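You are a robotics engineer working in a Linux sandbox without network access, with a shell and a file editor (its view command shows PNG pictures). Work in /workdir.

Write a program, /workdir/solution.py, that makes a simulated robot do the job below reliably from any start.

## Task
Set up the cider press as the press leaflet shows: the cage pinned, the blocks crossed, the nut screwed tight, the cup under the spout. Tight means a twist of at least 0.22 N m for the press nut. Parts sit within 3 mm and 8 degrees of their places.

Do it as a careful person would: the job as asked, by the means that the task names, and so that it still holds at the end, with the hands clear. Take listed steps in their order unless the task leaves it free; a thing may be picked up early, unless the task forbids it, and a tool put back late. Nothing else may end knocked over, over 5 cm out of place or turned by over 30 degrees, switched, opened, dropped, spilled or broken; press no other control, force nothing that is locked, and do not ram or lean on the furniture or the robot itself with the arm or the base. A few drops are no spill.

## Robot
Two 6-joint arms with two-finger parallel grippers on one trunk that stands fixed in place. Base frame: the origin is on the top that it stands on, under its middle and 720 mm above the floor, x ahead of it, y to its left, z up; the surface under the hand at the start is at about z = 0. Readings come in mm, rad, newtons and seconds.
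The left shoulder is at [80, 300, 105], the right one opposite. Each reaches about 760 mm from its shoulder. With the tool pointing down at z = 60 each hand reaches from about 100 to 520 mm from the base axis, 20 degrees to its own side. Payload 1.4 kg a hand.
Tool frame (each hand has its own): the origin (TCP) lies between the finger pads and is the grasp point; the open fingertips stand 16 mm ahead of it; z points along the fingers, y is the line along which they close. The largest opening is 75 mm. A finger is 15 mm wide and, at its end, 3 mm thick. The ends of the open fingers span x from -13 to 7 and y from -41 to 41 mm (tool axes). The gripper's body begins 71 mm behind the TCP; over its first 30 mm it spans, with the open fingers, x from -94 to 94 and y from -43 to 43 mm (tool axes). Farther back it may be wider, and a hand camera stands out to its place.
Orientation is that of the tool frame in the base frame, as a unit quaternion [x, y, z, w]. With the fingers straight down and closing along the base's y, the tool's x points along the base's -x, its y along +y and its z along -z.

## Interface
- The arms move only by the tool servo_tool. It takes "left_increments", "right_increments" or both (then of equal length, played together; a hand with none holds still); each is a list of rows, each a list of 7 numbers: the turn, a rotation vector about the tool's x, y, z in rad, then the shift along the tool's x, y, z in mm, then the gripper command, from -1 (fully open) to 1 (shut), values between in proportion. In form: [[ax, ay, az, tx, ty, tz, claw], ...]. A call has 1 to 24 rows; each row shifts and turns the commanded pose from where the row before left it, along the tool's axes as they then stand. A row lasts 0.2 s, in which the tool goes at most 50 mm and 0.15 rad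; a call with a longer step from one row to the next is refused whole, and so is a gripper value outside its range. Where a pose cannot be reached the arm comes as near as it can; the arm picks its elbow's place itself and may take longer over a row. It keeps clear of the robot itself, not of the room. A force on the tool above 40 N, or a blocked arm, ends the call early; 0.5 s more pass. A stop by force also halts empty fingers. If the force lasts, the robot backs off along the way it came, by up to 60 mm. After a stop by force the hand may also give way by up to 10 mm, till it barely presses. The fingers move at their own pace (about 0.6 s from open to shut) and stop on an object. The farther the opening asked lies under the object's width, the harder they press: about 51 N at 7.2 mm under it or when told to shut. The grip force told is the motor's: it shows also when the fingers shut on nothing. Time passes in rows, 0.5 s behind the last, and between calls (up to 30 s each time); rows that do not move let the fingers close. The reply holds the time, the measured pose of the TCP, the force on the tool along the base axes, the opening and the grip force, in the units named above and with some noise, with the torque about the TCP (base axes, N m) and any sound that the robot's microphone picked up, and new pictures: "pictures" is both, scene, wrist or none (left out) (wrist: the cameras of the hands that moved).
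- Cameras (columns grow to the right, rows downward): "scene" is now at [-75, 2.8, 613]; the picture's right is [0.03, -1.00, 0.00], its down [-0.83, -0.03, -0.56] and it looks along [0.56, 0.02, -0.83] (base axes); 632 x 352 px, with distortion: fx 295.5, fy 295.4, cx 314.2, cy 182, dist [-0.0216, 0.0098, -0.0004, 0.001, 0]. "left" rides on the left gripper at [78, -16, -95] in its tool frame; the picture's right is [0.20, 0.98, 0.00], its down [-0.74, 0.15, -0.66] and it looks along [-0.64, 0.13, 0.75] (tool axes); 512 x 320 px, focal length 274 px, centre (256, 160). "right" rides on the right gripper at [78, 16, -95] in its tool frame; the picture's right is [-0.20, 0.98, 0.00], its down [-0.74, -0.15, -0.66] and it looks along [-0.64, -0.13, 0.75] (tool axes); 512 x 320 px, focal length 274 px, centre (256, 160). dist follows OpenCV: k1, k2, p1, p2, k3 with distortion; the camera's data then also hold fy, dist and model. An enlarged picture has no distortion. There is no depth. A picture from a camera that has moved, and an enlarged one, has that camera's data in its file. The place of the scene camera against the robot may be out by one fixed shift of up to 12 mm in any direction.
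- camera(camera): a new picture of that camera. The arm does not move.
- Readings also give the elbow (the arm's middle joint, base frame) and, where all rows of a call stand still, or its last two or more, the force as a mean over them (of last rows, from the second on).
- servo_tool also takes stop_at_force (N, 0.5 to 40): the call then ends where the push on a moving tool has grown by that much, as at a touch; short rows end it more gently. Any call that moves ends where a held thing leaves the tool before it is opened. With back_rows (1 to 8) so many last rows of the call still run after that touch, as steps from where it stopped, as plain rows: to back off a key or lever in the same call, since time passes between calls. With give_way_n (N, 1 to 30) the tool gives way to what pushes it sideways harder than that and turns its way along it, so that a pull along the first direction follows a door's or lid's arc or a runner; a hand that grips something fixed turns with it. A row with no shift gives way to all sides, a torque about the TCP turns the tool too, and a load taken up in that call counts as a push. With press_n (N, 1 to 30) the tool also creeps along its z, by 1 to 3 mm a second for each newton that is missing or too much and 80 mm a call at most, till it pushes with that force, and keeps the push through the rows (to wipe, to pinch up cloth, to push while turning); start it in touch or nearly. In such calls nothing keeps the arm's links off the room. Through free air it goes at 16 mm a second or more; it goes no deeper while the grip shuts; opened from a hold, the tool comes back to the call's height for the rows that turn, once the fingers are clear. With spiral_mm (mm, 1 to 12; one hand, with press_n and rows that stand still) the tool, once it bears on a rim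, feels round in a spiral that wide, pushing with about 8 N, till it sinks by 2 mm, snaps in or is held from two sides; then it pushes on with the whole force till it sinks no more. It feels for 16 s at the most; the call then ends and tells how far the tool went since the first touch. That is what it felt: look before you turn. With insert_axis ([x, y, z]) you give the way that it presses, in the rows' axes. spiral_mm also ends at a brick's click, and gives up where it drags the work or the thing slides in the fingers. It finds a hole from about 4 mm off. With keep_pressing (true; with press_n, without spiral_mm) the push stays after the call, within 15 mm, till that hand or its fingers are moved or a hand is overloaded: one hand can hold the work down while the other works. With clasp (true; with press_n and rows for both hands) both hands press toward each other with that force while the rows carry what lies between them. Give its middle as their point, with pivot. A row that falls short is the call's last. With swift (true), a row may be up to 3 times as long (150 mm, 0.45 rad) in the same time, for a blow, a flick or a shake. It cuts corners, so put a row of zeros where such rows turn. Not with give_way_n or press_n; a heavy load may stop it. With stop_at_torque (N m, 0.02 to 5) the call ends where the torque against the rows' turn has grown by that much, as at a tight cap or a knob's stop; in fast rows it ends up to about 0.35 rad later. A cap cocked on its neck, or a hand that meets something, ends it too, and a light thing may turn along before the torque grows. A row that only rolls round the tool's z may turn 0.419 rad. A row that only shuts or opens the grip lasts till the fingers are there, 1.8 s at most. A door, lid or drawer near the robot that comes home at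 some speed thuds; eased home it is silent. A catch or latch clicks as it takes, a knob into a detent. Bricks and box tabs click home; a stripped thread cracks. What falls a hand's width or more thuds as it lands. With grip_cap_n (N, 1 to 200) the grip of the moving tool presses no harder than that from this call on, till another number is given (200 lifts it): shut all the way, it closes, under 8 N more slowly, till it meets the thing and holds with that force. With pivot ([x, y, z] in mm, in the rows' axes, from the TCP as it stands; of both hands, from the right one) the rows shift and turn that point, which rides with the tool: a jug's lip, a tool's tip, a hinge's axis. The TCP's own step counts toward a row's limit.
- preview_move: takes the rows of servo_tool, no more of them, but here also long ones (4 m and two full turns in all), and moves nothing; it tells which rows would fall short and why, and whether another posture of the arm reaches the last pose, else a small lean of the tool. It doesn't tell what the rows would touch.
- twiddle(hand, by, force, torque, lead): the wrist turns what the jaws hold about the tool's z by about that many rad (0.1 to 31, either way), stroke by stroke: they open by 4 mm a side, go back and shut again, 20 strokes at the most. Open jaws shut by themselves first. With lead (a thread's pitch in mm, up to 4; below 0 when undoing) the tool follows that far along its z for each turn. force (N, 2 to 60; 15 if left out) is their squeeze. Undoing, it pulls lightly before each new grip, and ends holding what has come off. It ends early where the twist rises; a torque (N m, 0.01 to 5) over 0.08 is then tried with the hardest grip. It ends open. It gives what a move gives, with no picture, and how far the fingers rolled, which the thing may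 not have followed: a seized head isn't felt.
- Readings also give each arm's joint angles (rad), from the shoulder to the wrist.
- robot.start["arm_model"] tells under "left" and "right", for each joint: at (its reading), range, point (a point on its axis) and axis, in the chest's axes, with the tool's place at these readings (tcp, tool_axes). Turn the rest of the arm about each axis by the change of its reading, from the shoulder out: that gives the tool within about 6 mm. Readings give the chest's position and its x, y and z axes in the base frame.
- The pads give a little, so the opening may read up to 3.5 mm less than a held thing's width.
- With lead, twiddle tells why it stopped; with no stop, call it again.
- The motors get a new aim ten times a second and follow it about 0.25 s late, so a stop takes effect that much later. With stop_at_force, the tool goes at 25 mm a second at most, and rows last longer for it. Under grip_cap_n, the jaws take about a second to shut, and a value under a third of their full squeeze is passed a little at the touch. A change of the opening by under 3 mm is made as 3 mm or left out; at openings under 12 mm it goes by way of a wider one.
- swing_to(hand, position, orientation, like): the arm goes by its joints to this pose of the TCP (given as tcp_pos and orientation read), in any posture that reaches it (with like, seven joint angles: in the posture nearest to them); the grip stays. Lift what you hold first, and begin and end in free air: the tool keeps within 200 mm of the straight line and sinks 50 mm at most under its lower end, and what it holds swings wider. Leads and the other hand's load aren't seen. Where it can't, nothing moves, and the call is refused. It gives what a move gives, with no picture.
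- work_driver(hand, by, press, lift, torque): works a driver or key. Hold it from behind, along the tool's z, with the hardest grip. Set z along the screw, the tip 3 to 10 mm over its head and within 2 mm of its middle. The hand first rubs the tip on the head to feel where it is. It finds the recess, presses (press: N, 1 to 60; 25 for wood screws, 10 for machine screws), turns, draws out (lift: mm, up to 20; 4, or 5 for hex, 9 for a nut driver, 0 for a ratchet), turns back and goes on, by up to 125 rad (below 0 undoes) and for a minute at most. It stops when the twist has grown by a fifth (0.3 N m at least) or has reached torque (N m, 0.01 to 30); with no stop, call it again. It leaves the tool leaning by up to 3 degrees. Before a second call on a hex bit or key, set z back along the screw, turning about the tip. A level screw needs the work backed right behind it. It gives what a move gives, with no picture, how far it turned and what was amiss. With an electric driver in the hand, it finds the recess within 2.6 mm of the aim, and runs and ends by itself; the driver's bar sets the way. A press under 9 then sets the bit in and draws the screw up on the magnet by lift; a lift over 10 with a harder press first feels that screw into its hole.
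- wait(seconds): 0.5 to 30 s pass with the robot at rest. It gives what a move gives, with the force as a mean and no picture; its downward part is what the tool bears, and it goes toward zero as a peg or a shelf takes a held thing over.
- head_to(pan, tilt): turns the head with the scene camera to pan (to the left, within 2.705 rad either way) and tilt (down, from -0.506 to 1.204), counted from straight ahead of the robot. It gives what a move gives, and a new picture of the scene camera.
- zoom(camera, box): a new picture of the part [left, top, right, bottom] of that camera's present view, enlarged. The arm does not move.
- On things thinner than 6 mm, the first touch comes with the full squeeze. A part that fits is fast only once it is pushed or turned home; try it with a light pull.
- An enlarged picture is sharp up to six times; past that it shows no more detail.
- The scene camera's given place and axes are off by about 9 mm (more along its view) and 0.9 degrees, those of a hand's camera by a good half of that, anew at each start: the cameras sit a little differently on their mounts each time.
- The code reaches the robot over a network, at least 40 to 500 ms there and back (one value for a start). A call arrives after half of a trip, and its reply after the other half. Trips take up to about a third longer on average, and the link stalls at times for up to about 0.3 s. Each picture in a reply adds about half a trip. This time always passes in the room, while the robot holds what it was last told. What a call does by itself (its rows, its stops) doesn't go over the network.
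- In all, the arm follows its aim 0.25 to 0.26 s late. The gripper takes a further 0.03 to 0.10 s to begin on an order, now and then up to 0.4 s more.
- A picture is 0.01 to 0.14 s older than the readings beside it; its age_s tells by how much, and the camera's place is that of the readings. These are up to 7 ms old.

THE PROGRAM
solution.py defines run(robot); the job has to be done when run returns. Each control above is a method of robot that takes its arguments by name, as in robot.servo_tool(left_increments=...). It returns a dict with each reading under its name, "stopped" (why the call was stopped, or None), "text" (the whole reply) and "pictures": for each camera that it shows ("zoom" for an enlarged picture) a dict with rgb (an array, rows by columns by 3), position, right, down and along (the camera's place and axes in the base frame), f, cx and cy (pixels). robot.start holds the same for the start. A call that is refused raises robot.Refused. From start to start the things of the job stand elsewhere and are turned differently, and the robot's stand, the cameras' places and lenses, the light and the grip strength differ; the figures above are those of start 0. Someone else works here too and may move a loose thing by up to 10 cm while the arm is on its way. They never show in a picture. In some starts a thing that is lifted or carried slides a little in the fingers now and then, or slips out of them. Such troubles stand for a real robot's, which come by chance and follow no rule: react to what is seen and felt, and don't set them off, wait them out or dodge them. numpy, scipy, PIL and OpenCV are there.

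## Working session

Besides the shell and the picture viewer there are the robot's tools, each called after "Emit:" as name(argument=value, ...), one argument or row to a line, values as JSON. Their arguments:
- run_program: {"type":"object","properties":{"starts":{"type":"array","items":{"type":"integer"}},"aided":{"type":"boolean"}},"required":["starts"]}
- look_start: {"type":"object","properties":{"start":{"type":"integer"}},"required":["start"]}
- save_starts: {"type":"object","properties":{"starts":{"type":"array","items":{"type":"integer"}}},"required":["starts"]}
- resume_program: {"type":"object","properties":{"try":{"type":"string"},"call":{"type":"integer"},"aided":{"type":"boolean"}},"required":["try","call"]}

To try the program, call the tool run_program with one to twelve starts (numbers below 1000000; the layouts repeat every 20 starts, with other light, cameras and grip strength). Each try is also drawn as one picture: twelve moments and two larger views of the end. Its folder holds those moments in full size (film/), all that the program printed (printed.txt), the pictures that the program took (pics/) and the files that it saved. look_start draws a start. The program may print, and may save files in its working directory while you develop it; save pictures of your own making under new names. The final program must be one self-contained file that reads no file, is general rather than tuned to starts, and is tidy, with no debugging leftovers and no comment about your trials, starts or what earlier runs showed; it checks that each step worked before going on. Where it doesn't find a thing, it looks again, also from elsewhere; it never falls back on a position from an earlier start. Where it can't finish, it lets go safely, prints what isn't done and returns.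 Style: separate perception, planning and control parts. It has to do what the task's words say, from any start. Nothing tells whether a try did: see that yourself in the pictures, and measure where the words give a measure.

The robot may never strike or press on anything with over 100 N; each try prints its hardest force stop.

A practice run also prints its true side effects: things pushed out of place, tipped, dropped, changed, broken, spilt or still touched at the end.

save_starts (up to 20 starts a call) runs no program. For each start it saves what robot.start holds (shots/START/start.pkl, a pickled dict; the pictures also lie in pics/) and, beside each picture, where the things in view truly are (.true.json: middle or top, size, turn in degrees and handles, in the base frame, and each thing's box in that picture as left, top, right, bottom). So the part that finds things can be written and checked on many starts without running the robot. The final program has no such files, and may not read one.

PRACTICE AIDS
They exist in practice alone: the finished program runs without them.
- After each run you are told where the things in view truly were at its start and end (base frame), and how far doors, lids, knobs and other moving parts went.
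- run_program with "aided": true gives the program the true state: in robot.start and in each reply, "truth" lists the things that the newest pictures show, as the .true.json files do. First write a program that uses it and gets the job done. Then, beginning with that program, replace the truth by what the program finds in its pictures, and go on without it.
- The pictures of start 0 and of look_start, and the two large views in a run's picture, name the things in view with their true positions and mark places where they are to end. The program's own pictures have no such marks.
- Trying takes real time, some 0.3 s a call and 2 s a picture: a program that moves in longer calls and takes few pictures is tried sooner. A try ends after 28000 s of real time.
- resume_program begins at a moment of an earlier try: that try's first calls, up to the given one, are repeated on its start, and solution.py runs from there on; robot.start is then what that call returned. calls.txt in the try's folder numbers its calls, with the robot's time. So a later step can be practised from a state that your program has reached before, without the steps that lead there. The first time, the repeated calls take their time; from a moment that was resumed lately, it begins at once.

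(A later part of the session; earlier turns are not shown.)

View /workdir/runs/025_start139/film.png

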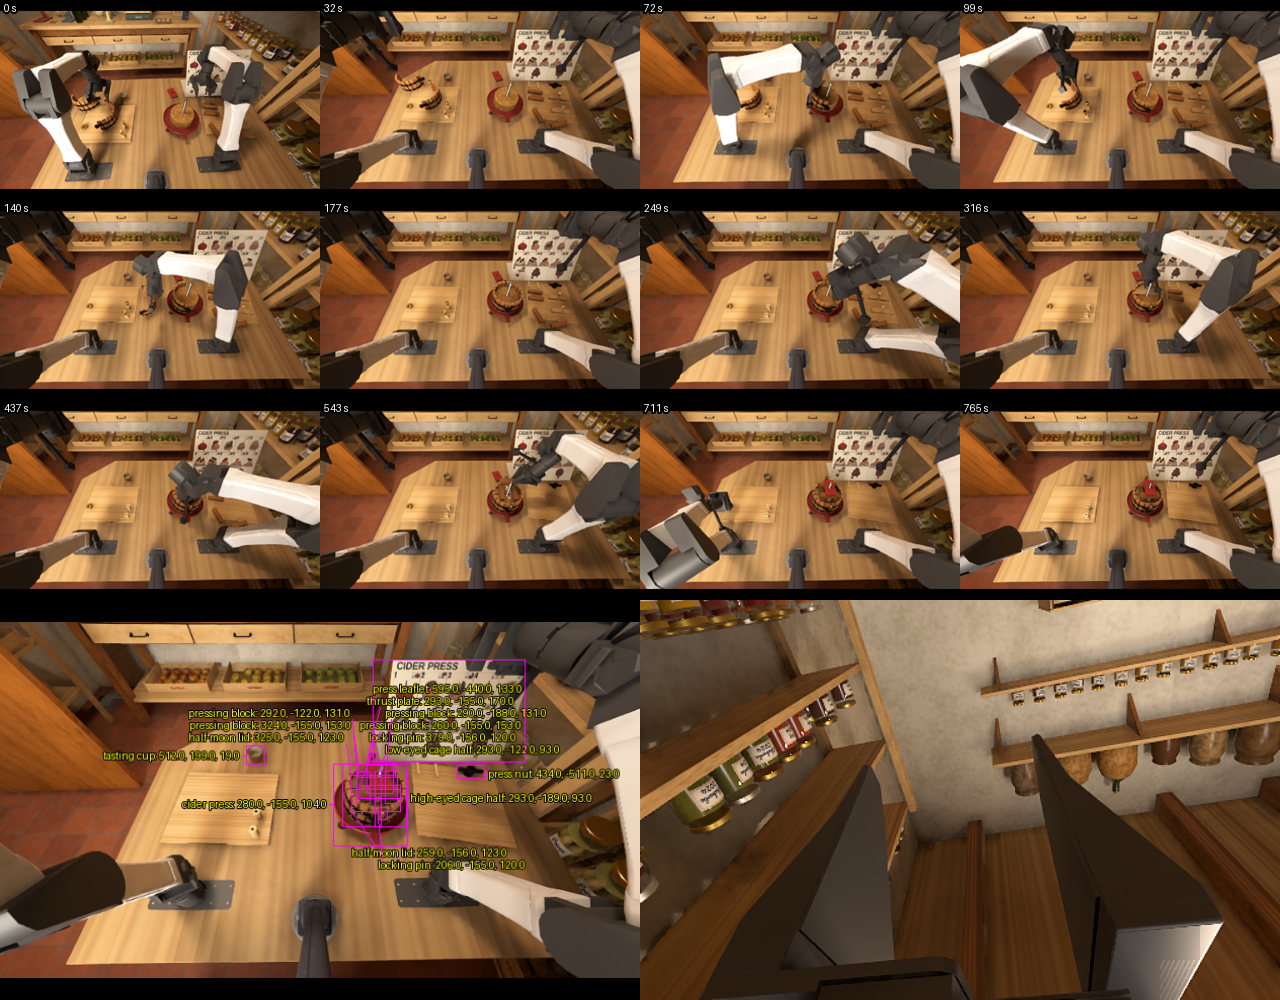

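```bash
cd /workdir/dev; export OMP_NUM_THREADS=1; python3 show.py 025_start139 | tail -42 | cut -c1-200 | head -30; cd ..; sed -n 1,60p src/g_plan.py; sed -n 72,135p src/g_plan.py
```

```text
 0>begin  23>make_room 
23>do low-eyed cage half 23>take low-eyed half left 1.8 33>lower 
62>do high-eyed cage half 62>take high-eyed half left 2.4 via 71>lower  86>take high-eyed half right 0.5 97>lower 
124>do far locking pin 124>take pin right 0.2 135>lower 
171>do locking pin by spout 171>take pin right 0.3 179>lower 
210>do far lid 210>take lid right 0.6 221>lower 
248>do near lid 248>take lid right 1.8 258>lower 
296>do left lower block 296>take block right 2.6 306>lower 
341>do right lower block 341>take block right 3.5 351>lower 
378>do far upper block 378>take block right 1.8 388>lower 
411>do near upper block 411>take block right 3.4 via 421>lower  433>take block left 1.2 444>lower 
481>do thrust plate 481>take plate right 2.0 490>lower 
516>do washer 516>take washer left 2.7 525>lower  537!lower washer has slid in fingers 537>recover  538>set_down washer 538!set_down there is no spot for washer 538>recover  539>set_down washer 539!se


# ======================================================================================
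# Planning: grips, places and routes
# ======================================================================================

PARK = np.array([0.0, -0.55, 1.65, 0.65, np.pi / 2, 0.0])
PICK_ROOM, RELEASE_ROOM = 16, 6  # how much wider than the thing the fingers open
USUAL_ROOM, SCANT_ROOM = -1.0, -3.0  # the least free room, less the solids' slack
USUAL_LEAN, RIGHTING_LEAN, ANY_LEAN = 48, 66, 156  # of a grip, in degrees; the last two serve for what does not stand level
LEAST_DIP = 0.38  # the sine of the angle by which the fingers point down
FACE_HOLDS = {NUT: ((0, 8, 12.75), 25.5), LID: ((0, 54, 5.55), 11.1)}  # one pad on the top and one under the foot
HUB, STIR_RADIUS, FINGERTIP = 31, 32.0, np.array([1.3, 0.0, TIP])
HOLED, TIP_DIP = (PLATE, WASHER), 7.0  # a fingertip that slides a thing goes so much lower than where it sets in
POINTING_TURNS = (0, 0.3, -0.3, 0.6, -0.6, 0.9, -0.9, 1.2, -1.2)


class Trouble(Exception):
    """A step did not go as planned."""


def room_solids():
    """The table top and the shelves beside it, in the table's frame."""
    s = Shape()
    s.brick((-600, 600), (-900, 900), (-200, 0), slack=-2.5)
    s.brick((-600, 600), (-900, -602), (0, 900))
    return s.finish().solids


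ROOM = room_solids()


def turns(count):
    return [pose(R=rz(2 * np.pi * n / count)) for n in range(count)]


def spins(kind):
    """The turns after which a thing is the same for the hand."""
    return turns(kind.folds or 24)


def upright(T):
    return tilt(T) < 0.8


class Grip:
    """A way to hold a thing: the tool's pose in the thing's frame, and the width between the pads."""

    def __init__(self, tool, width, cost=0.0):
        self.tool, self.width, self.cost = tool, width, cost

    def opening(self, room):
        return min(round(self.width + room), 75)


def holds(kind):
    """Where the pads may take a thing: (point, heading of the fingers' flat side, width, cost)."""
    if kind in HALVES:
        return [((70.26 * math.cos(a), 70.26 * math.sin(a), 85 - depth), a + side, 10, 0.7 * (a - np.pi / 2) ** 2 + 3 / depth)
                for a in np.radians(np.arange(10, 180, 20)) for side in (np.pi / 2, -np.pi / 2) for depth in (8, 11)]


@functools.lru_cache(None)
def grips(kind, most):
    """The grips on a kind of thing that lean by at most so many degrees."""
    found, leans = [], np.radians(np.arange(-most, most + 1, 3 if kind is LID else 6))
    for ((x, y, z), yaw, width, cost), lean in itertools.product(holds(kind), leans):
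        under_pad = 5.7 * abs(math.sin(lean)) + 4 * math.cos(lean)
        tool = tool_pose([x, y, max(z, under_pad + 1.2)], yaw, lean) @ pose(-PAD)
        if gripper_solids("left", width + 1).at(tool).gap_to(kind.shape.solids, 2) > -1.6:
            found.append(Grip(tool, width, cost + (lean - 0.1) ** 2))
    if kind in HALVES and most == ANY_LEAN:
        found += [Grip(pose([0, 0, 85], ry(np.pi)) @ grip.tool, grip.width, grip.cost + 0.3) for grip in found]
    if kind in FACE_HOLDS and most == ANY_LEAN:
        point, width = FACE_HOLDS[kind]
        found += [Grip(pose(point, rx(-np.pi / 2)) @ tool_pose([0, 0, 0], yaw, lean) @ pose(-PAD), width, lean ** 2)
                  for yaw in (0, np.pi) for lean in np.radians(np.arange(-48, 49, 8))]
    return found


def swung(q, angle):
    """The posture with the whole arm swung up about the shoulder."""
    return np.maximum(q - [0, angle, 0, 0, 0, 0], np.minimum(JOINT_LOW + 0.6, q))


def raised(hand, q, height):
    """The posture with the pads straight above where they are. Higher up, the tool has to lean outward for that."""
    frames = link_frames(hand, q)
    pads, across = frames[-1] @ pose(PAD), frames[0][:3, 1]
    for lean, room in ((0, 0.15), (height / 800, 0.1), (height / 400, 0.03)):
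        higher = inverse(hand, pose(pads[:3, 3] + height * UP, rot(-across * lean) @ pads[:3, :3]) @ pose(-PAD))
        if joint_room(higher) > min(room, joint_room(q) - 0.02):
            return higher
    return swung(q, height / 350)


def near_pose(T, grip):
    """From here the open hand goes straight to a grip on a thing at this pose."""
    tool, away = T @ grip.tool, 1.2 * UP - np.sign(grip.tool[2, 2]) * T[:3, 2]
    return shifted(tool, 24 * unit(away - (away @ tool[:3, 1]) * tool[:3, 1]))


def posture_cost(q):
    room = joint_room(q)
    if room < 0.01 or abs(q[4] - np.pi / 2) > 1.1:
        return np.inf
    return (12 * max(0.25 - room, 0) ** 2 + 350 * max(0.11 - room, 0) ** 2
            + 0.15 * (q[4] - np.pi / 2) ** 2 + 0.03 * q[5] ** 2 + 0.6 * max(1.1 - q[2], 0) + 4 * max(q[0] - 1.4, 0))


def own_room(hand, q, front):
    """The free room between an arm's links and the solids that ride with its tool."""
    frames = link_frames(hand, q)
    links, front = [link.at(F) for link, F in zip(LINKS[:3], frames)], front.at(frames[-1])
    return min(front.gap_to(link, 20) + spare for link, spare in zip(links, (1, 10, -2)))


def pointing(hand, point, turn, lean):
    """The tool's pose with the shut fingers' tip at a point, leaning away from the shoulder but for a turn."""
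    return tool_pose(point, math.atan2(point[1] - 300 * SIDE[hand], point[0] - 60) + turn, lean) @ pose(-FINGERTIP)


def stirring(nut, R, angle):
    """The tool's pose with the shut fingers' tip on the circle of the nut's wings, just under them."""
```

```bash
cd /workdir; grep -n "def aside" -A32 src/g_plan.py; grep -n "def spots" -A40 src/g_plan.py;  grep -n "def spot_site" -A12 src/g_plan.py; grep -n "def raised" -A12 src/*.py; cat dev/show.py
```

```text
388:    def aside(self, thing, grip, preferred=()):
389-        """A site where a held thing can be put down; None if there is none."""
390-        sites = (self.spot_site(thing, spot, RELEASE_ROOM) for spot in itertools.chain(preferred, self.spots(thing)))
391-        return next((site for site in sites if site.best(thing.hand, grip)[0] < 4), None)
392-
393-    # ---- sliding what no grip reaches
394-
395-    def slid(self, thing, point, shift):
396-        """A thing's pose when it has come to rest after a fingertip has taken this point of it along the table."""
397-        T, shape, turn = self.world.pose(thing), thing.shape, 0.0
398-        lever = (point - self.world.centre(thing)) * [1, 1, 0]
399-        for _ in range(8):
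400-            turn += np.cross(rz(turn) @ lever, shift / 8)[2] / (lever @ lever + (0.55 * shape.levers[2]) ** 2)
401-        T = pose(point + shift - rz(turn) @ lever, rz(turn) @ (rz(heading(T)) if upright(T) else T[:3, :3])) @ pose(-shape.centre)
402-        skin = apply(T, shape.skin)
403-        return shifted(T, (np.median(self.world.ground(skin)) - skin[:, 2].min()) * UP)
404-
405-    def contacts(self, thing):
406-        """Where a fingertip can take a thing along, in its hole or else at its side, as (point, direction)."""
407-        T, shape = self.world.pose(thing), thing.shape
408-        if thing.kind in HOLED and upright(T):
409-            return [(apply(T, 2 * shape.centre) - 3 * UP, turn[:3, 0]) for turn in turns(12)]
410-        corners = apply(T, shape.hull)
411-        corners = corners[ConvexHull(corners[:, :2]).vertices] * [1, 1, 0]
412-        sides = np.roll(corners, -1, 0) - corners
413-        k, share = spread_over(np.linalg.norm(sides, axis=1), 16)
414-        height = self.world.ground(apply(T, shape.skin)).max() + 4 + TIP_DIP
415-        return [(corner + height * UP, rz(turn) @ np.cross(UP, unit(side)))
416-                for corner, side in zip(corners[k] + share[:, None] * sides[k], sides[k]) for turn in (0, 0.45, -0.45)]
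417-
418-    def slides(self, thing):
419-        """The free ways to slide a thing, as (point, shift, its pose after that), the handiest first."""
420-        world, T, shape = self.world, self.world.pose(thing), thing.shape
305:    def spots(self, thing, down=None):
306-        """Free and level places where a thing may be put down, upright or with another of its directions down: a few
307-        for each heading. An upright pin needs a holder."""
308-        world, shape, lying = self.world, thing.shape, down is not None
309-        others = Solids.joined([STAND] + [world.solids(t) for t in world.things if t is not thing and t.kind not in BOARDS])
310-        if thing.kind is PIN and not lying:
311-            holders = [world.pose(board) @ pose([*at, BOARD_TOP]) for board in world.of_kind(CAGE_BOARD) for at in PIN_HOLDERS]
312-            yield from (T for T in holders if shape.solids.at(T).gap_to(others) > 5)
313-            return
314-        grid = np.array([[x, y, 0.0] for x in range(150, 500, 25) for y in range(-450, 451, 25)])
315-        stance = pose(R=facing_down(down) if lying else None)
316-        stance = shifted(stance, -apply(stance, shape.centre) * [1, 1, 0] - apply(stance, shape.hull)[:, 2].min() * UP)
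317-        foot = shape.skin[apply(stance, shape.skin)[:, 2] < 5][::3]
318-        regions = ([290, 40, 0], 3), ([250, -330, 0], 5), (world.centre(thing) * [1, 1, 0], 6)
319-        room = 30 if lying else 15
320-        for turn in turns(12)[:12 if lying else 12 // (thing.kind.folds or 12)]:
321-            taken = []
322-            for middle, count in regions if len(world.of_kind(*BOARDS)) == 2 else regions[:1]:
323-                for point in grid[np.argsort(np.linalg.norm(grid - middle, axis=1))[:200]]:
324-                    if len(taken) < count and all(norm(point - other) > 60 for other in taken):
325-                        T = shifted(turn @ stance, point)
326-                        if shape.solids.at(shifted(T, 5 * UP)).gap_to(others, room + 1) > room:
327-                            heights = np.array([world.ground(apply(T, foot) + 10 * spin[:3, 0]) for spin in turns(4)])
328-                            if np.ptp(heights) < 2.5:
329-                                taken.append(point)
330-                                yield shifted(T, heights.mean() * UP)
331-
332-    def choices(self, thing):
333-        most = USUAL_LEAN if tilt(self.world.pose(thing)) < 0.35 else RIGHTING_LEAN
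334-        return [(hand, grip) for hand in SIDE for grip in grips(thing.kind, most)]
335-
336-    def taking(self, pick, limit=np.inf):
337-        """The best way just to take a thing; None if there is none."""
338-        return next((Transfer(*found, pick) for found in cheapest([pick], self.choices(pick.thing), limit)), None)
339-
340-    def transfer(self, pick, place, ahead=()):
341-        """The best way to bring a thing to a site, with a stop on the table if need be; None if there is none.
342-        If solids are ahead, it always stops, where they will leave it within reach."""
343-        thing, choices = pick.thing, self.choices(pick.thing)
344-        best = None if ahead else next((Transfer(*found, pick) for found in cheapest([place, pick], choices)), None)
345-        if best and (thing.kind is PIN or best.cost < self.REGRIP_COST + 1):
302:    def spot_site(self, thing, spot, room=PICK_ROOM, ahead=()):
303-        return Site(self, thing, lambda: spot, self.lift(thing.kind, spot), room, ahead=ahead)
304-
305-    def spots(self, thing, down=None):
306-        """Free and level places where a thing may be put down, upright or with another of its directions down: a few
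307-        for each heading. An upright pin needs a holder."""
308-        world, shape, lying = self.world, thing.shape, down is not None
309-        others = Solids.joined([STAND] + [world.solids(t) for t in world.things if t is not thing and t.kind not in BOARDS])
310-        if thing.kind is PIN and not lying:
311-            holders = [world.pose(board) @ pose([*at, BOARD_TOP]) for board in world.of_kind(CAGE_BOARD) for at in PIN_HOLDERS]
312-            yield from (T for T in holders if shape.solids.at(T).gap_to(others) > 5)
313-            return
314-        grid = np.array([[x, y, 0.0] for x in range(150, 500, 25) for y in range(-450, 451, 25)])
src/g_plan.py:97:def raised(hand, q, height):
src/g_plan.py-98-    """The posture with the pads straight above where they are. Higher up, the tool has to lean outward for that."""
src/g_plan.py-99-    frames = link_frames(hand, q)
src/g_plan.py-100-    pads, across = frames[-1] @ pose(PAD), frames[0][:3, 1]
src/g_plan.py-101-    for lean, room in ((0, 0.15), (height / 800, 0.1), (height / 400, 0.03)):
src/g_plan.py-102-        higher = inverse(hand, pose(pads[:3, 3] + height * UP, rot(-across * lean) @ pads[:3, :3]) @ pose(-PAD))
src/g_plan.py-103-        if joint_room(higher) > min(room, joint_room(q) - 0.02):
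src/g_plan.py-104-            return higher
src/g_plan.py-105-    return swung(q, height / 350)
src/g_plan.py-106-
src/g_plan.py-107-
src/g_plan.py-108-def near_pose(T, grip):
src/g_plan.py-109-    """From here the open hand goes straight to a grip on a thing at this pose."""
"""show.py RUN [from to]: lists the calls and events of a recorded try"""
import sys; sys.path.insert(0,'/workdir/dev')
from common import *
load_src('z', globals())
from dims import KINDS as TK
np.set_printoptions(precision=1, suppress=True, linewidth=170)
TRUE={'low-eyed cage half':LOW_HALF,'high-eyed cage half':HIGH_HALF,'locking pin':PIN,'half-moon lid':LID,'pressing block':BLOCK,'thrust plate':PLATE,'thrust washer':WASHER,'tasting cup':CUP,'press nut':NUT,'cider press':PRESS}
CENTRE={k.name:np.array(TK[n][1],float) for n,k in TRUE.items() if n in TK}
CENTRE.update({'press':np.array([-12.0,0,104.5]),'nut':np.array([0,0,13.]),'cup':np.array([0,0,19.]),'pin':np.array([0,0,35.]),'washer':np.array([0,0,5.]),'plate':np.array([0,0,6.]),'block':np.array([0,0,11.])})
BY={k.name:k for k in KINDS}; NAME={k.name:n for n,k in TRUE.items()}
def true_of(truth,kind,c):
    ts=[t for t in truth if t['name']==NAME.get(kind)]
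    return min(ts,key=lambda t:norm(np.array(t['centre'])-c),default=None)
def load(run): return pickle.load(open(f'/workdir/runs/{run}/log.pkl','rb'))
def v(x,d=0): return '('+' '.join('%.*f'%(d,a) for a in x)+')'
def line(i,c):
    name,kw,r=c; s='%3d'%i+(' '+name[:6] if name!='servo_tool' else '')
    for h in SIDE:
        if h+'_increments' in kw and 'refused' not in r:
            R=np.array(kw[h+'_increments']); s+=' t%.0f %s n%d d%.1f %s F%s g%.1f'%(r['clock'],h[0],len(R),norm(R[:,3:6].sum(0)),v(r[h+'_tcp_pos'],1),v(r[h+'_ft_force']),r[h+'_finger_gap'])
            if os.environ.get('TQ'): s+=' M%s a%.3f'%(v(r[h+'_wrist_torque'],2),heading(read_pose(r,h)))
    s+=''.join(' %s=%s'%(k[:9],x) for k,x in kw.items() if 'incr' not in k and k not in('box','camera'))
    if r.get('stopped'): s+=' STOP '+r['stopped'][:90]
    if 'refused' in r: s+=' REFUSED '+r['refused']
    if r.get('text'): s+=' '.join(l for l in r['text'].split('\n') if 'sound' in l or 'heard' in l)[:100]
    return s
def seen(e,r):
    out=[]
    if e['op']=='observe' and len(e['args'])>1 and len(e['args'][1])<8:
        for f in e['args'][1]:
            if f['thing'] is None: continue
            n,T,h,lost=e['after'][f['thing']][:4]; c=apply(T,CENTRE[n]); tr=true_of(r.get('truth',[]),n,c)
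            out.append('%s%s%s%s %s'%(n[:4],'*'*bool(h),'' if f in e['result'] else '?','L'*bool(lost),v(c-tr['centre'],1)+(' t%.0f/%d'%(np.degrees(tilt(T)),tr['tilt']) if tr['tilt'] or tilt(T)>0.03 else '') if tr else '@'+v(c)))
    return ' '.join(out)
if __name__=='__main__':
    LOG,EV=load(sys.argv[1]); a,b=(int(x) for x in sys.argv[2:4]) if len(sys.argv)>3 else (0,-1)
    for i,c in enumerate(LOG):
        es=[e for e in EV if e['call']==i]
        if a<=i<=b: print(line(i,c),' '.join(seen(e,c[2]) for e in es if e['tag']=='op'))
        for e in es:
            if (e['tag'][0]=='!' and not any(o['tag'][0]=='!' for o in es[:es.index(e)]) or e['tag'][0]=='>' and (b>0 or e['tag'] not in('>let_go','>withdraw','>land','>review'))) and (b<0 or a<=i<=b):
                print(('\n' if e['tag']=='>do' and b<0 else ' ')+'%d%s'%(i,e['tag']),e.get('label','').replace('the ','') if e['tag']!='>lower' else '',end='' if b<0 else '\n')
    print()
```

```bash
cd /workdir/dev; export OMP_NUM_THREADS=1; python3 show.py 025_start139 516 551 | cut -c1-190 | grep -v "^ 5[45][0-9][>!]"; sed -n 140,300p ../src/g_plan.py
```

```text
516 zoom   
 516>do washer
 516>take washer left 2.7
517 t703 l n11 d341.4 (285.7 386.1 80.1) F(1 -2 1) g51.1 
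518 camera wash (-0.5 1.6 -0.2)
519 t706 l n6 d39.1 (284.4 388.1 42.1) F(-1 0 1) g51.1 
520 camera wash (-0.6 1.5 -0.1)
521 t708 l n8 d25.0 (283.1 388.3 16.8) F(-1 -1 0) g51.1 stop_at_f=18.0 
522 t709 l n2 d1.1 (283.5 388.1 16.9) F(2 -0 -0) g51.1 
523 t711 l n1 d0.0 (283.8 387.3 16.9) F(-1 1 0) g34.2 grip_cap_=200.0 
524 t713 l n6 d32.1 (280.4 385.1 42.5) F(-1 0 -2) g34.2 stop_at_f=None 
525 camera wash* (-1.1 0.8 0.7) t1/2
 525>lower 
526 t719 l n22 d562.0 (355.8 -74.6 233.6) F(3 -2 2) g34.2 
527 t721 l n5 d82.7 (299.6 -134.7 238.2) F(5 -8 5) g34.2 
528 camera pres (-0.4 0.0 0.8) wash* (-0.5 0.7 0.9) t3/2
529 zoom pres (-0.4 0.0 0.8) wash*? (-0.5 0.7 0.9) t3/2
530 t723 l n5 d3.9 (301.2 -140.0 235.9) F(-1 3 -3) g34.2 
531 camera pres (-0.4 0.0 0.8) wash* (4.4 -3.8 6.3) t7/3
532 zoom pres (-0.4 0.0 0.8) wash*? (4.4 -3.8 6.3) t7/3
533 t727 l n12 d10.3 (297.8 -134.4 223.8) F(1 -3 1) g34.2 
534 t728 l n2 d3.5 (296.5 -133.3 225.3) F(-0 1 -2) g34.2 
535 camera pres (-0.4 0.0 0.8) wash* (1.3 1.2 8.5) t3/4
536 zoom pres (-0.4 0.0 0.8) wash*? (1.3 1.1 8.5) t3/4
537 t731 l n5 d6.8 (300.3 -139.1 229.0) F(6 -8 5) g34.2 
 537!lower washer has slid in fingers
 537>recover 
 537>withdraw left
538 t733 l n6 d39.7 (298.6 -137.8 273.2) F(-3 4 -4) g34.2 
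 538>set_down washer
 538!set_down there is no spot for washer
 538>recover 
 538>withdraw left
539 t735 l n6 d38.9 (299.8 -139.4 308.2) F(-2 5 -6) g34.2 
 539>set_down washer
 539!set_down there is no spot for washer
 539>recover 
 539>withdraw left
540 t737 l n5 d38.1 (299.6 -139.2 350.8) F(-1 2 -3) g34.2 
541 t739 l n5 d38.1 (299.5 -137.4 385.8) F(-4 4 -7) g34.2 
542 t741 l n8 d62.1 (284.1 -109.1 436.1) F(3 -4 6) g34.2 
543 t744 l n8 d62.2 (262.7 -74.7 480.3) F(-1 0 -2) g34.2 
544 t746 l n8 d61.9 (239.6 -35.0 523.4) F(-2 1 -3) g34.2 
545 t748 l n8 d61.9 (213.4 10.0 559.1) F(-1 0 -3) g34.2 
546 t751 l n8 d61.5 (186.9 56.3 590.5) F(-1 -2 7) g34.2 
547 t753 l n8 d61.5 (159.3 102.2 614.6) F(0 -1 -0) g34.2 
548 t757 l n16 d100.3 (171.9 199.8 696.3) F(7 -4 -2) g34.2 
549 t759 l n13 d84.0 (152.5 162.8 694.1) F(-1 2 4) g34.2 
550 t762 l n10 d73.2 (196.5 116.4 652.1) F(1 4 -7) g34.2 
551 t765 l n9 d71.4 (155.1 161.5 681.7) F(0 -1 -6) g34.2 

    """Where a thing is taken up or put down.

    goal: gives its pose there, by the latest estimate; spins: the turns of that pose that do as well;
    way: the shifts by which it comes or goes, the farthest first; room: how much wider than it the fingers open;
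    landmarks: the things that the goal goes by; ahead: solids that will be in the way by the time it is used.
    """

    def __init__(self, planner, thing, goal, way, room, turned=None, landmarks=(), ahead=()):
        self.thing, self.goal, self.way, self.room, self.landmarks = thing, goal, way, room, landmarks
        self.spins, self.planner = turned or spins(thing.kind), planner
        self.poses = [goal() @ spin for spin in self.spins]
        self.obstacles = {hand: Solids.joined([planner.obstacles(hand, [thing]), *ahead]) for hand in SIDE}
        self.reach, self.best = functools.lru_cache(None)(self.reach), functools.lru_cache(None)(self.best)

    def reach(self, hand, grip):
        """The poses that the arm reaches with this grip, as (cost, index), the cheapest first."""
        found = []
        for index, T in enumerate(self.poses):
            tool, cost = T @ grip.tool, 0.0
            if -tool[2, 2] > LEAST_DIP:
                for spot in (shifted(tool, self.way[0]), shifted(tool, 24 * UP), tool):
                    cost = max(cost, self.planner.effort(hand, spot)) if cost < np.inf else cost
                found.append((cost + self.planner.reluctance(hand, tool) if cost < np.inf else cost, index))
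        return sorted(f for f in found if f[0] < np.inf)

    def bound(self, hand, grip):
        return min(self.reach(hand, grip), default=[np.inf])[0]

    def clearance(self, hand, grip, T):
        tool, near, own = T @ grip.tool, near_pose(T, grip), self.thing.shape.solids.at(T)
        wide, least = grip.opening(self.room), 8.0
        checks = [(tool, wide, 0)] + [(shifted(tool, shift), round(grip.width), 0) for shift in self.way]
        for spot, gap, wanted in checks + [(near, wide, 2)]:
            q = inverse(hand, spot)
            least = min(least, -9 if q is None else self.planner.clearance(hand, q, gap, self.obstacles[hand], most=14) - wanted)
            if least < -4:
                return least
        if least > 1.5 and self.planner.hover_pose(hand, near, wide, self.obstacles[hand]) is near:
            least = 1.5
        return min(least, *(gripper_solids(hand, wide).at(spot).gap_to(own, 8) + 1.5 for spot in (tool, near)))

    def opening(self, hand, grip, T):
        """How far the fingers can open here to let go."""
        for room in (PICK_ROOM, 11):
            fingers = gripper_solids(hand, grip.opening(room))
            if all(fingers.at(spot).gap_to(self.obstacles[hand], 4) > 2 for spot in (T @ grip.tool, near_pose(T, grip))):
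                return grip.opening(room)
        return grip.opening(RELEASE_ROOM)

    def hidden(self, hand, grip, T):
        """The share of the thing that the arm hides from the head on the way here."""
        T = shifted(T, self.way[min(1, len(self.way) - 1)])
        arm = [arm_solids(hand, inverse(hand, T @ grip.tool)), gripper_solids(hand, round(grip.width)).at(T @ grip.tool)]
        return Solids.joined(arm).hide(apply(T, self.thing.shape.skin[::4]), self.planner.world.head).mean()

    def best(self, hand, grip, least=None):
        """The cost and the index of the pose with which this grip does best here, with at least so much room."""
        best, least = (np.inf, None), least or self.planner.least_room
        for cost, index in self.reach(hand, grip):
            if cost >= best[0]:
                break
            room = self.clearance(hand, grip, self.poses[index])
            cost += 0.06 * max(5 - room, 0) ** 2 if room > least else np.inf
            if cost < best[0] and self.landmarks and self.thing.kind in (PLATE, WASHER, NUT, CUP):
                cost += 2 * max(self.hidden(hand, grip, self.poses[index]) - 0.5, 0)
            best = min(best, (cost, index), key=lambda b: b[0])
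        return best


def cheapest(sites, choices, limit=np.inf, count=1):
    """The few (cost, hand, grip) that do best at all these sites."""
    bounds = []
    for hand, grip in choices:
        bound = grip.cost
        for site in sites:
            bound += site.bound(hand, grip) if bound < limit else 0
        bounds.append((bound, hand, grip))
    found = []
    for bound, hand, grip in sorted(bounds, key=lambda b: b[0]):
        if bound >= (found[-1][0] if len(found) == count else limit):
            break
        cost = grip.cost
        for site in sites:
            cost += site.best(hand, grip)[0] if cost < limit else 0
        if cost < limit:
            found = sorted(found + [(cost, hand, grip)], key=lambda f: f[0])[:count]
    return found


class Transfer:
    """One hand takes a thing from a site; `spot` is where it puts it down to take it anew, if it has to."""

    def __init__(self, cost, hand, grip, pick, spot=None):
        self.cost, self.hand, self.grip, self.thing, self.spot = cost, hand, grip, pick.thing, spot
        self.spin, self.way = pick.spins[pick.best(hand, grip)[1]], pick.way


class Planner:
    REGRIP_COST = 1.6

    def __init__(self, world):
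        self.world, self.shunned, self.least_room = world, [], USUAL_ROOM

    def posture(self, hand, tool):
        """The joints' readings at a tool pose, as their ends go by those; None beyond the arm's length."""
        q = inverse(hand, tool)
        return None if q is None or q[2] < FOREARM_BEND + 0.25 else self.world.joints_to_read(hand, tool)

    def effort(self, hand, tool):
        return posture_cost(self.posture(hand, tool))

    def reluctance(self, hand, tool):
        """The extra cost of a tool pose like those at which something has gone wrong."""
        twists = [twist_between(T, tool) for other, T in self.shunned if other == hand and norm((T - tool)[:3, 3]) < 35]
        return sum(2.0 for twist in twists if norm(twist[3:]) < 0.25)

    def parked(self, hand):
        return abs(self.world.joints(hand) - PARK).max() < 0.12

    def obstacles(self, hand, apart=(), parked=True):
        """What an arm has to keep clear of. The other arm counts as parked, or else as it stands."""
        world, other = self.world, next(h for h in SIDE if h != hand)
        parts = [ROOM.at(world.table), STAND, SHOULDER.at(link_frames(other, PARK)[0]),
                 arm_solids(other, PARK) if parked else world.robot_solids([other])]
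        for thing in world.things:
            if thing not in apart and not thing.hand:
                solids = world.solids(thing)
                solids.slack = solids.slack - 2.5 * (thing.kind in BOARDS)
                parts.append(solids)
        return Solids.joined(parts)

    def clearance(self, hand, q, gap, obstacles, load=None, most=30.0):
        """The free room round an arm and its load, which is given in tool axes. The arm keeps clear of its own links by
        its readings, so room toward them goes by those, and counts fivefold."""
        frames = link_frames(hand, q)
        front = Solids.joined([gripper_solids(hand, gap), load]) if load else gripper_solids(hand, gap)
        links = Solids.joined([link.at(F) for link, F in zip(LINKS[1:], frames[1:])])
        own = own_room(hand, self.world.joints_to_read(hand, frames[-1]), front)
        return min(front.at(frames[-1]).gap_to(obstacles, most), links.gap_to(obstacles, most), max(own, 5 * own - 24))

    def passable(self, hand, tools, gap, obstacles, least=2.0):
        return all(self.effort(hand, T) < 1.5 and self.clearance(hand, inverse(hand, T), gap, obstacles, most=8) > least
                   for T in tools)

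    def hover_pose(self, hand, near, gap, obstacles):
        """A little way back from a near pose, where the hand's camera has a good view; that pose if there is no room."""
        q = inverse(hand, near)
        for T in () if q is None else (near @ pose([0, 0, -42]), forward(hand, raised(hand, q, 38)), near @ pose([0, 0, -20])):
            if joint_room(self.posture(hand, T)) > 0.04 and self.clearance(hand, inverse(hand, T), gap, obstacles, most=7) > 6:
                return T
        return near

    # ---- bringing things from place to place

    def lift(self, kind, T):
        """The shifts by which a thing leaves a place on the table or in a holder, the farthest first."""
        return [55 * T[:3, 2], 36 * T[:3, 2], 15 * T[:3, 2]] if kind is PIN and upright(T) else [30 * UP]

    def pick_site(self, thing, way=None, ahead=()):
        T = self.world.pose(thing)
        return Site(self, thing, lambda: T, self.lift(thing.kind, T) if way is None else way, PICK_ROOM, ahead=ahead)
```

```bash
cd /workdir; sed -n 110,185p src/a_geometry.py; cat dev/look.py | head -30; cat dev/state.py
```

```text
def tilt(T):
    return math.acos(np.clip(T[2, 2], -1, 1))


def facing_down(direction):
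    """The least turn that makes a direction point down."""
    axis = np.cross(unit(direction), -UP)
    return rot(math.acos(-unit(direction)[2]) * (unit(axis) if norm(axis) > 1e-6 else np.array([1.0, 0, 0])))


def tool_pose(p, yaw=0.0, lean=0.0):
    """Fingers down, leaning by `lean` toward the heading `yaw`; the camera is on the near side."""
    return pose(p, rz(yaw) @ ry(np.pi - lean))


def link_frames(hand, q):
    """The frames of the six joints and of the tool."""
    s = SIDE[hand]
    frames = [pose([60, 300 * s, 105], rz(-s * q[0]))]
    for p, R in (([20, 0, 0], ry(q[1])), ([0, 0, UPPER_ARM], ry(q[2])), ([-60, 0, 245], ry(q[3])),
                 ([0, 0, WRIST], rx(-s * (q[4] - np.pi / 2))), ([0, 0, 0], rz(-s * q[5])), (TCP_FROM_WRIST, None)):
        frames.append(frames[-1] @ pose(p, R))
    return frames


def joint_twists(hand, frames):
    """6 x 6: the twist about the base origin that each joint gives per rad."""
    s = SIDE[hand]
    axes = np.array([F[:3, k] * sign for F, k, sign in zip(frames, (2, 1, 1, 1, 0, 2), (-s, 1, 1, 1, -s, -s))])
    return np.vstack([np.cross([F[:3, 3] for F in frames[:6]], axes).T, axes.T])


def forward(hand, q):
    return link_frames(hand, q)[-1]


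def inverse(hand, T, stretch=False):
    """The joint angles (elbow up) for a tool pose. Beyond the arm's length: None, or else the stretched arm."""
    s = SIDE[hand]
    wrist = T[:3, 3] - T[:3, :3] @ TCP_FROM_WRIST - [60, 300 * s, 105]
    swing = math.atan2(wrist[1], wrist[0])
    R = rz(-swing) @ T[:3, :3]
    pitch = math.atan2(R[0, 2], R[2, 2])
    pitch += 2 * np.pi * (pitch < -1)
    out = math.hypot(wrist[0], wrist[1]) - 20 - WRIST * math.sin(pitch)
    high = wrist[2] - WRIST * math.cos(pitch)
    cosine = (out ** 2 + high ** 2 - UPPER_ARM ** 2 - FOREARM ** 2) / (2 * UPPER_ARM * FOREARM)
    if abs(cosine) > 1 and not stretch:
        return None
    bend = math.acos(max(-1, min(1, cosine)))
    shoulder = math.atan2(out, high) - math.atan2(FOREARM * math.sin(bend), UPPER_ARM + FOREARM * math.cos(bend))
    elbow = bend + FOREARM_BEND
    return np.array([-s * swing, shoulder, elbow, pitch - shoulder - elbow,
                     np.pi / 2 + s * math.asin(max(-1, min(1, R[1, 2]))), -s * math.atan2(R[1, 0], R[1, 1])])


def braced(hand, T, weight, at):
    """The command that keeps the soft arm at a pose under a weight, which hangs at a point in tool axes."""
    q = inverse(hand, T) if weight else None
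    if q is None:
        return T
    torques = weight * np.hstack([UP, np.cross(apply(T, at), UP)]) @ joint_twists(hand, link_frames(hand, q))
    return forward(hand, q + torques / STIFFNESS)


def wrist_reach(q):
    """How far the wrist is ahead of the first joint's axis. Near that axis the arm cannot follow the tool."""
    return 20 + UPPER_ARM * math.sin(q[1]) + FOREARM * math.sin(q[1] + q[2] - FOREARM_BEND) + WRIST * math.sin(sum(q[1:4]))


def joint_room(q):
    """How far a posture is from the joints' ends and from the stretched arm."""
    if q is None:
        return -1.0
    return min((q - JOINT_LOW).min(), (JOINT_HIGH - q).min(), 0.84 - 0.87 * math.cos(q[2] - FOREARM_BEND))
"""look.py RUN calls..: montage of pictures with the LOGGED estimate drawn in (fast). SC, COLS, MOST env; a call 'sN' shows the survey ending at N"""
from perc import *
run=sys.argv[1]; R=Replay(run); ims=[]
for a in sys.argv[2:]:
    i=int(a.lstrip('s')); c,d=list(R.reply(i)['pictures'].items())[0]
    P=merged_picture([R.reply(k)['pictures']['zoom'] for k in range(i-6,i+1)]) if a[0]=='s' else Picture(d,'scene' if c=='zoom' else c)
    e=[e for e in R.EV if 'op' in e and e['call']<=i][-1]; eye=e.get('eye') if e['call']==i else None
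    th=[(BY[r[0]].shape,r[1]) for r in e['after'] if not r[3] or os.environ.get('LOST')]
    sc=float(os.environ.get('SC',1.25))*(0.7 if a[0]=='s' else 1)
    im=overlay(None,P,sc,th,eye if eye is not None else P.told,int(os.environ.get('MOST',130)) if eye is not None else 0)
    cv2.putText(im,a,(3,16),0,0.6,(0,255,255),2); ims.append(im)
montage(ims,int(os.environ.get('COLS',2)))
"""state(run, call): the job's estimate at a logged moment, on the kinematic stand-in"""
import sys; sys.path.insert(0,'/workdir/dev')
exec(open('/workdir/dev/fake.py').read().split("if __name__")[0])
def state(run,call):
    LOG,EV=pickle.load(open(f'/workdir/runs/{run}/log.pkl','rb')); sid=int(run.split('start')[1])%20
    R,J=setup(sid); W=J.world; W.things=[]
    ops=[e for e in EV if e['tag']=='op' and e['call']<=call]; e=ops[-1]
    for n,T,h,lost,fitted,tn,fallen in e['after']:
        t=W.add(BY[n],T); t.lost,t.fitted,t.turns=lost,fitted,tn
    for h in SIDE:
        if 'joints' in e: W.filter.value[h,'joints']=e['joints'][h]; W.filter.value[h,'foot']=e['feet'][h] if 'feet' in e else np.eye(4); continue
        A,b=[],[]
        for o in ops[-120:]:
            r=next(c[2] for c in LOG[o['call']::-1] if h+'_tcp_pos' in c[2]); q=inverse(h,read_pose(r,h)); q2=inverse(h,o['tools'][h])
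            if q is not None and q2 is not None: A.append(error_basis(q)); b.append(q2-q)
        A=np.vstack(A); b=np.hstack(b); W.filter.value[h,'joints']=np.linalg.solve(A.T@A+0.3*np.eye(15),A.T@b)
    for h in SIDE: R.T[h]=forward(h,PARK); W.arm_at(h,R.T[h],PARK)
    W.filter.cov*=1e-4
    return R,J,LOG,EV
```

```bash
cd /workdir/dev; export OMP_NUM_THREADS=1; timeout 100 python3 look.py 025_start139 528 531 535 536 2>&1 | tail -2; grep -n "def montage" -A8 *.py | head -12; cd ..; grep -n "def observe" -B1 -A100 src/f_watch.py
```

```text
perc.py:17:def montage(ims,cols,out='/workdir/tmp/m.png'):
perc.py-18-    H=max(i.shape[0] for i in ims);Wd=max(i.shape[1] for i in ims)
perc.py-19-    ims=[cv2.copyMakeBorder(i,0,H-i.shape[0],0,Wd-i.shape[1],0) for i in ims]
perc.py-20-    while len(ims)%cols: ims.append(np.zeros_like(ims[0]))
perc.py-21-    if os.path.exists(out): os.remove(out)
perc.py-22-    cv2.imwrite(out,np.vstack([np.hstack(ims[i:i+cols]) for i in range(0,len(ims),cols)]))
perc.py-23-def replay(run,upto=10**9,each=None,before=None):
perc.py-24-    R=Replay(run); OPS={}
perc.py-25-    for e in R.EV:
80-
81:    def observe(self, picture, focus=(), most=5):
82-        """Corrects the estimate by a picture. Returns the things that it clearly shows; marks those that it lacks."""
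83-        world, robot = self.world, self.robot_blockers(picture)
84-        eye, size = world.eye(picture), {}
85-        for thing in (thing for thing in world.things if not thing.lost):
86-            pixels, depth = picture.project(eye, apply(world.pose(thing), thing.shape.skin[::5]))
87-            inside = pixels[picture.holds(pixels) & (depth > 20)]
88-            if len(inside) > 2 and thing.kind is not LEAFLET:
89-                size[thing] = np.ptp(inside, axis=0).sum() / (4 if thing.kind in BOARDS else 1)
90-        others = sorted((thing for thing in size if thing not in focus and size[thing] > 45), key=lambda t: -size[t])
91-        chosen = others[:max(most - len(focus), 2)] + [thing for thing in focus if thing in size]
92-        self.register(picture, [thing for thing in size if not thing.hand], robot)
93-        for thing in sorted(chosen, key=lambda t: (t in focus and not t.fitted, -size[t])):
94-            thing.shown = self.follow(thing, picture, robot + self.neighbours(thing, size), thing in focus)
95-        return [thing for thing in chosen if thing.shown]
96-
97-    def neighbours(self, thing, things):
98-        return [(Solids.joined([self.world.solids(t) for t in things if t is not thing and not t.lost] + [STAND]), -0.3)]
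99-
100-    def register(self, picture, things, blockers):
101-        """Where the eye's place is still in doubt, all things in view are first matched as one."""
102-        world, eye = self.world, self.world.eye(picture)
103-        if not things:
104-            return
105-        anchor = min(things, key=lambda thing: norm(world.centre(thing) - apply(eye, [0, 0, 200])))
106-        T, terms = world.pose(anchor), world.seen_terms(anchor, picture)
107-        cov = world.filter.spread(terms)
108-        if np.trace(about(-anchor.shape.centre, cov)[:3, :3]) > 7 ** 2:
109-            group = Group([(thing.shape, inv(T) @ world.pose(thing)) for thing in things])
110-            fit = Fit(group, T, picture, eye, cov, blockers)
111-            if fit.match > 0.25:
112-                world.measure(terms, fit, picture, 1.5)
113-
114-    def leeways(self, thing, picture, samples):
115-        """How far off a part may be sought, as (shift, turn). Among other things, whose edges would mislead, a held one
116-        is only sought tipped, and only if its own hand sees much of it."""
117-        if not thing.hand:
118-            return [(4, None)]
119-        if self.world.solids(thing).gap_to(self.neighbours(thing, self.world.things)[0][0], 8) < 6:
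120-            return [(0.5, 0.2)] if picture.camera == thing.hand and len(samples) > 150 else []
121-        return [] if picture.camera == "scene" and thing.shown else [(3, 0.12), (8, 0.3)]
122-
123-    def follow(self, thing, picture, blockers, closely):
124-        """Fits one thing; one that is watched closely is also sought a little way off. Tells whether it shows."""
125-        world = self.world
126-        if thing.kind in PARTS:
127-            world.loosen(thing, 0.15)
128-        T, eye, terms = world.pose(thing), world.eye(picture), world.seen_terms(thing, picture)
129-        cov = world.filter.spread(terms) + world.slack(thing, 0.5)
130-        fit = Fit(thing.shape, T, picture, eye, cov, blockers)
131-        samples = fit.samples
132-        if len(samples) < 16:
133-            return False
134-        share = len(samples) / samples.in_view * samples.framed
135-        for wider in self.leeways(thing, picture, samples) if closely and thing.kind in PARTS and share > 0.2 else ():
136-            if fit.match < 0.62:
137-                again = Fit(thing.shape, T, picture, eye, cov + world.slack(thing, *wider), blockers)
138-                if again.match > max(fit.match + 0.1 + 0.05 * thing.fitted, 0.5):
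139-                    thing.seated = False
140-                    world.loosen(thing, *wider)
141-                    fit = again
142-        if thing.kind.colour and not (thing.hand or thing.fitted or thing.kind.colour(*fit.samples.tint(picture))):
143-            fit.match *= 0.65
144-        thing.share, thing.match = share, fit.match
145-        if share > 0.3 and fit.match < 0.25:
146-            thing.misses += 1
147-            if thing.kind in PARTS and not (thing.hand or thing.turns):
148-                thing.lost |= share > 0.4 and (fit.match < 0.15 or not thing.fitted)
149-        if fit.match < GOOD_MATCH - 0.08 * (thing.kind not in PARTS) or (not closely and len(samples) < 30 and share < 0.6):
150-            return False
151-        world.measure(terms, fit, picture, MODEL_ERROR.get(thing.kind, 0.25))
152-        thing.misses = 0
153-        if closely and share > 0.65:
154-            self.count_staves(thing, picture, blockers)
155-        return True
156-
157-    def count_staves(self, thing, picture, blockers):
158-        """A cage half looks much the same when it is turned by a stave; its eyes tell which is right."""
159-        if thing.kind in HALVES and picture.camera == "scene":
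160-            world, T, eye = self.world, self.world.pose(thing), self.world.eye(picture)
161-            fits = [Fit(thing.shape, T @ pose(R=rz(n * np.pi / 9)), picture, eye, world.slack(thing, 1.5), blockers, shifts=False)
162-                    for n in (0, 1, -1)]
163-            scores = [fit.match + 0.2 * mark_shows(thing.kind, fit.pose, picture, eye, blockers) for fit in fits]
164-            if max(scores) > scores[0] + 0.05:
165-                world.turn_frame(thing, inv(T) @ fits[np.argmax(scores)].pose)
166-                world.loosen(thing, 1.5)
167-
168-    def look(self, hand, focus=()):
169-        return self.observe(self.hand_picture(hand), focus)
170-
171-    def zoom_on(self, point, radius, focus=()):
172-        return self.observe(self.scene_picture(point, radius), focus)
173-
174-    def sees(self, hand, thing):
175-        """Tells whether a hand's camera shows a thing where it is believed to be. If the arm's place is well known,
176-        the head's camera may stand in."""
177-        return thing in self.look(hand, [thing]) or (
178-            self.world.doubt(hand) < 2.5 and thing in self.zoom_on(self.world.centre(thing), thing.shape.radius + 25, [thing]))
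179-
180-    def inspect(self, hand, thing, landmarks=()):
181-        """Looks at a thing from two sides, with a hand and with the head. Tells whether either shows it."""
```

```bash
cd /workdir; grep -n "def attach" -A50 src/e_world.py; grep -n "def loosen" -A12 src/e_world.py
```

```text
232:    def attach(self, thing, hand, grip):
233-        """From now on the thing rides with the tool, which aimed at this pose on it; the fingers have centred it."""
234-        off = apply(inv(self.tool(hand)) @ self.pose(thing) @ grip, PAD) - PAD
235-        in_hand = pose(off * [1, 0, 1]) @ inv(grip)
236-        thing.hand, thing.fitted, thing.seated, thing.evidence, thing.doubted = hand, False, False, 1.0, False
237-        A = adjoint(inv(in_hand) @ pose(PAD))
238-        self.filter.add(thing, in_hand, A @ variances([1.3, 0.5, 1.3], [0.02, 0.03, 0.03]) @ A.T)
239-
240-    def detach(self, thing):
241-        T = self.pose(thing)
242-        terms = [(thing, np.eye(6))] + [(key, adjoint(inv(T)) @ J) for key, J in self.tool_terms(thing.hand)]
243-        thing.hand = None
244-        self.filter.redefine(thing, T, terms)
245-        self.loosen(thing, 0.7, 0.02)
246-
247-    def measure(self, terms, fit, picture, floor=0.25):
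248-        """Takes in a fit. The floor stands for the errors of the shape itself."""
249-        shape, eye = fit.shape, self.eye(picture)
250-        depth = norm(apply(fit.pose, shape.centre) - eye[:3, 3])
251-        error = sighting_cov(shape, fit.pose, eye, floor, floor * depth / shape.radius, 1.5 * floor / shape.levers)
252-        soften = np.linalg.inv(np.eye(6) + fit.information @ error)
253-        self.filter.update(terms, soften @ fit.information, soften @ fit.drive)
254-
255-    def table_room(self, points):
256-        """How far inside the table's edges these points lie."""
257-        planes = TABLE.solids.at(self.table).planes[0]
258-        sides = planes[abs(planes[:, 2]) < 0.5]
259-        return -(points[..., :2] @ sides[:, :2].T + sides[:, 3]).max(-1)
260-
261-    def ground(self, points):
262-        boards = [self.solids(board) for board in self.of_kind(*BOARDS)]
263-        return Solids.joined(boards).top_under(points) if boards else np.zeros(len(points))
264-
265-    def touch_down(self, thing, ground, error):
266-        """Takes in that a thing touches a ground, which is given as a function of points."""
267-        T = self.pose(thing)
268-        points = apply(T, thing.shape.skin)
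269-        gaps = points[:, 2] - ground(points)
270-        lowest = (adjoint(inv(pose(points[gaps.argmin()]))) @ adjoint(T))[2:3]
271-        self.filter.update([(thing, lowest)], np.array([[error ** -2]]), np.array([-gaps.min() * error ** -2]))
272-
273-    def seat(self, thing, press, height):
274-        """Takes in that a thing lies level at a height over the foot of the press."""
275-        T, information = inv(self.pose(press)) @ self.pose(thing), np.diag(np.array([0.3, 0.004, 0.004]) ** -2)
276-        terms = [(thing, adjoint(pose(R=T[:3, :3]))[2:5]), (press, -adjoint(pose(-T[:3, 3]))[2:5])]
277-        self.filter.update(terms, information, information @ [height - T[2, 3], T[1, 2], -T[0, 2]])
278-        thing.seated = True
279-
280-    def rest(self, thing):
281-        """Takes in that a thing rests on the table, on a board or in a pin holder."""
282-        self.touch_down(thing, lambda points: 6.0, 8.0)
212:    def loosen(self, thing, shift, turn=None):
213-        free = np.array([1, 1, 0.1, 0.1, 0.1, 1]) if thing.seated else np.ones(6)
214-        self.filter.fade(thing, 1.0, self.slack(thing, shift, turn) * np.outer(free, free))
215-
216-    def jolt(self, shift, turn):
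217-        """The press may have slid on the table, with all that is fitted to it."""
218-        for press in self.of_kind(PRESS):
219-            terms = [(thing, adjoint(inv(self.pose(thing)) @ self.pose(press))) for thing in self.things if thing.fitted]
220-            self.filter.shake(terms, variances([shift, shift, 0], [0, 0, turn]))
221-
222-    def add(self, kind, T):
223-        thing = Thing(kind)
224-        self.filter.add(thing, T, self.slack(thing, 30, 0.15))
```

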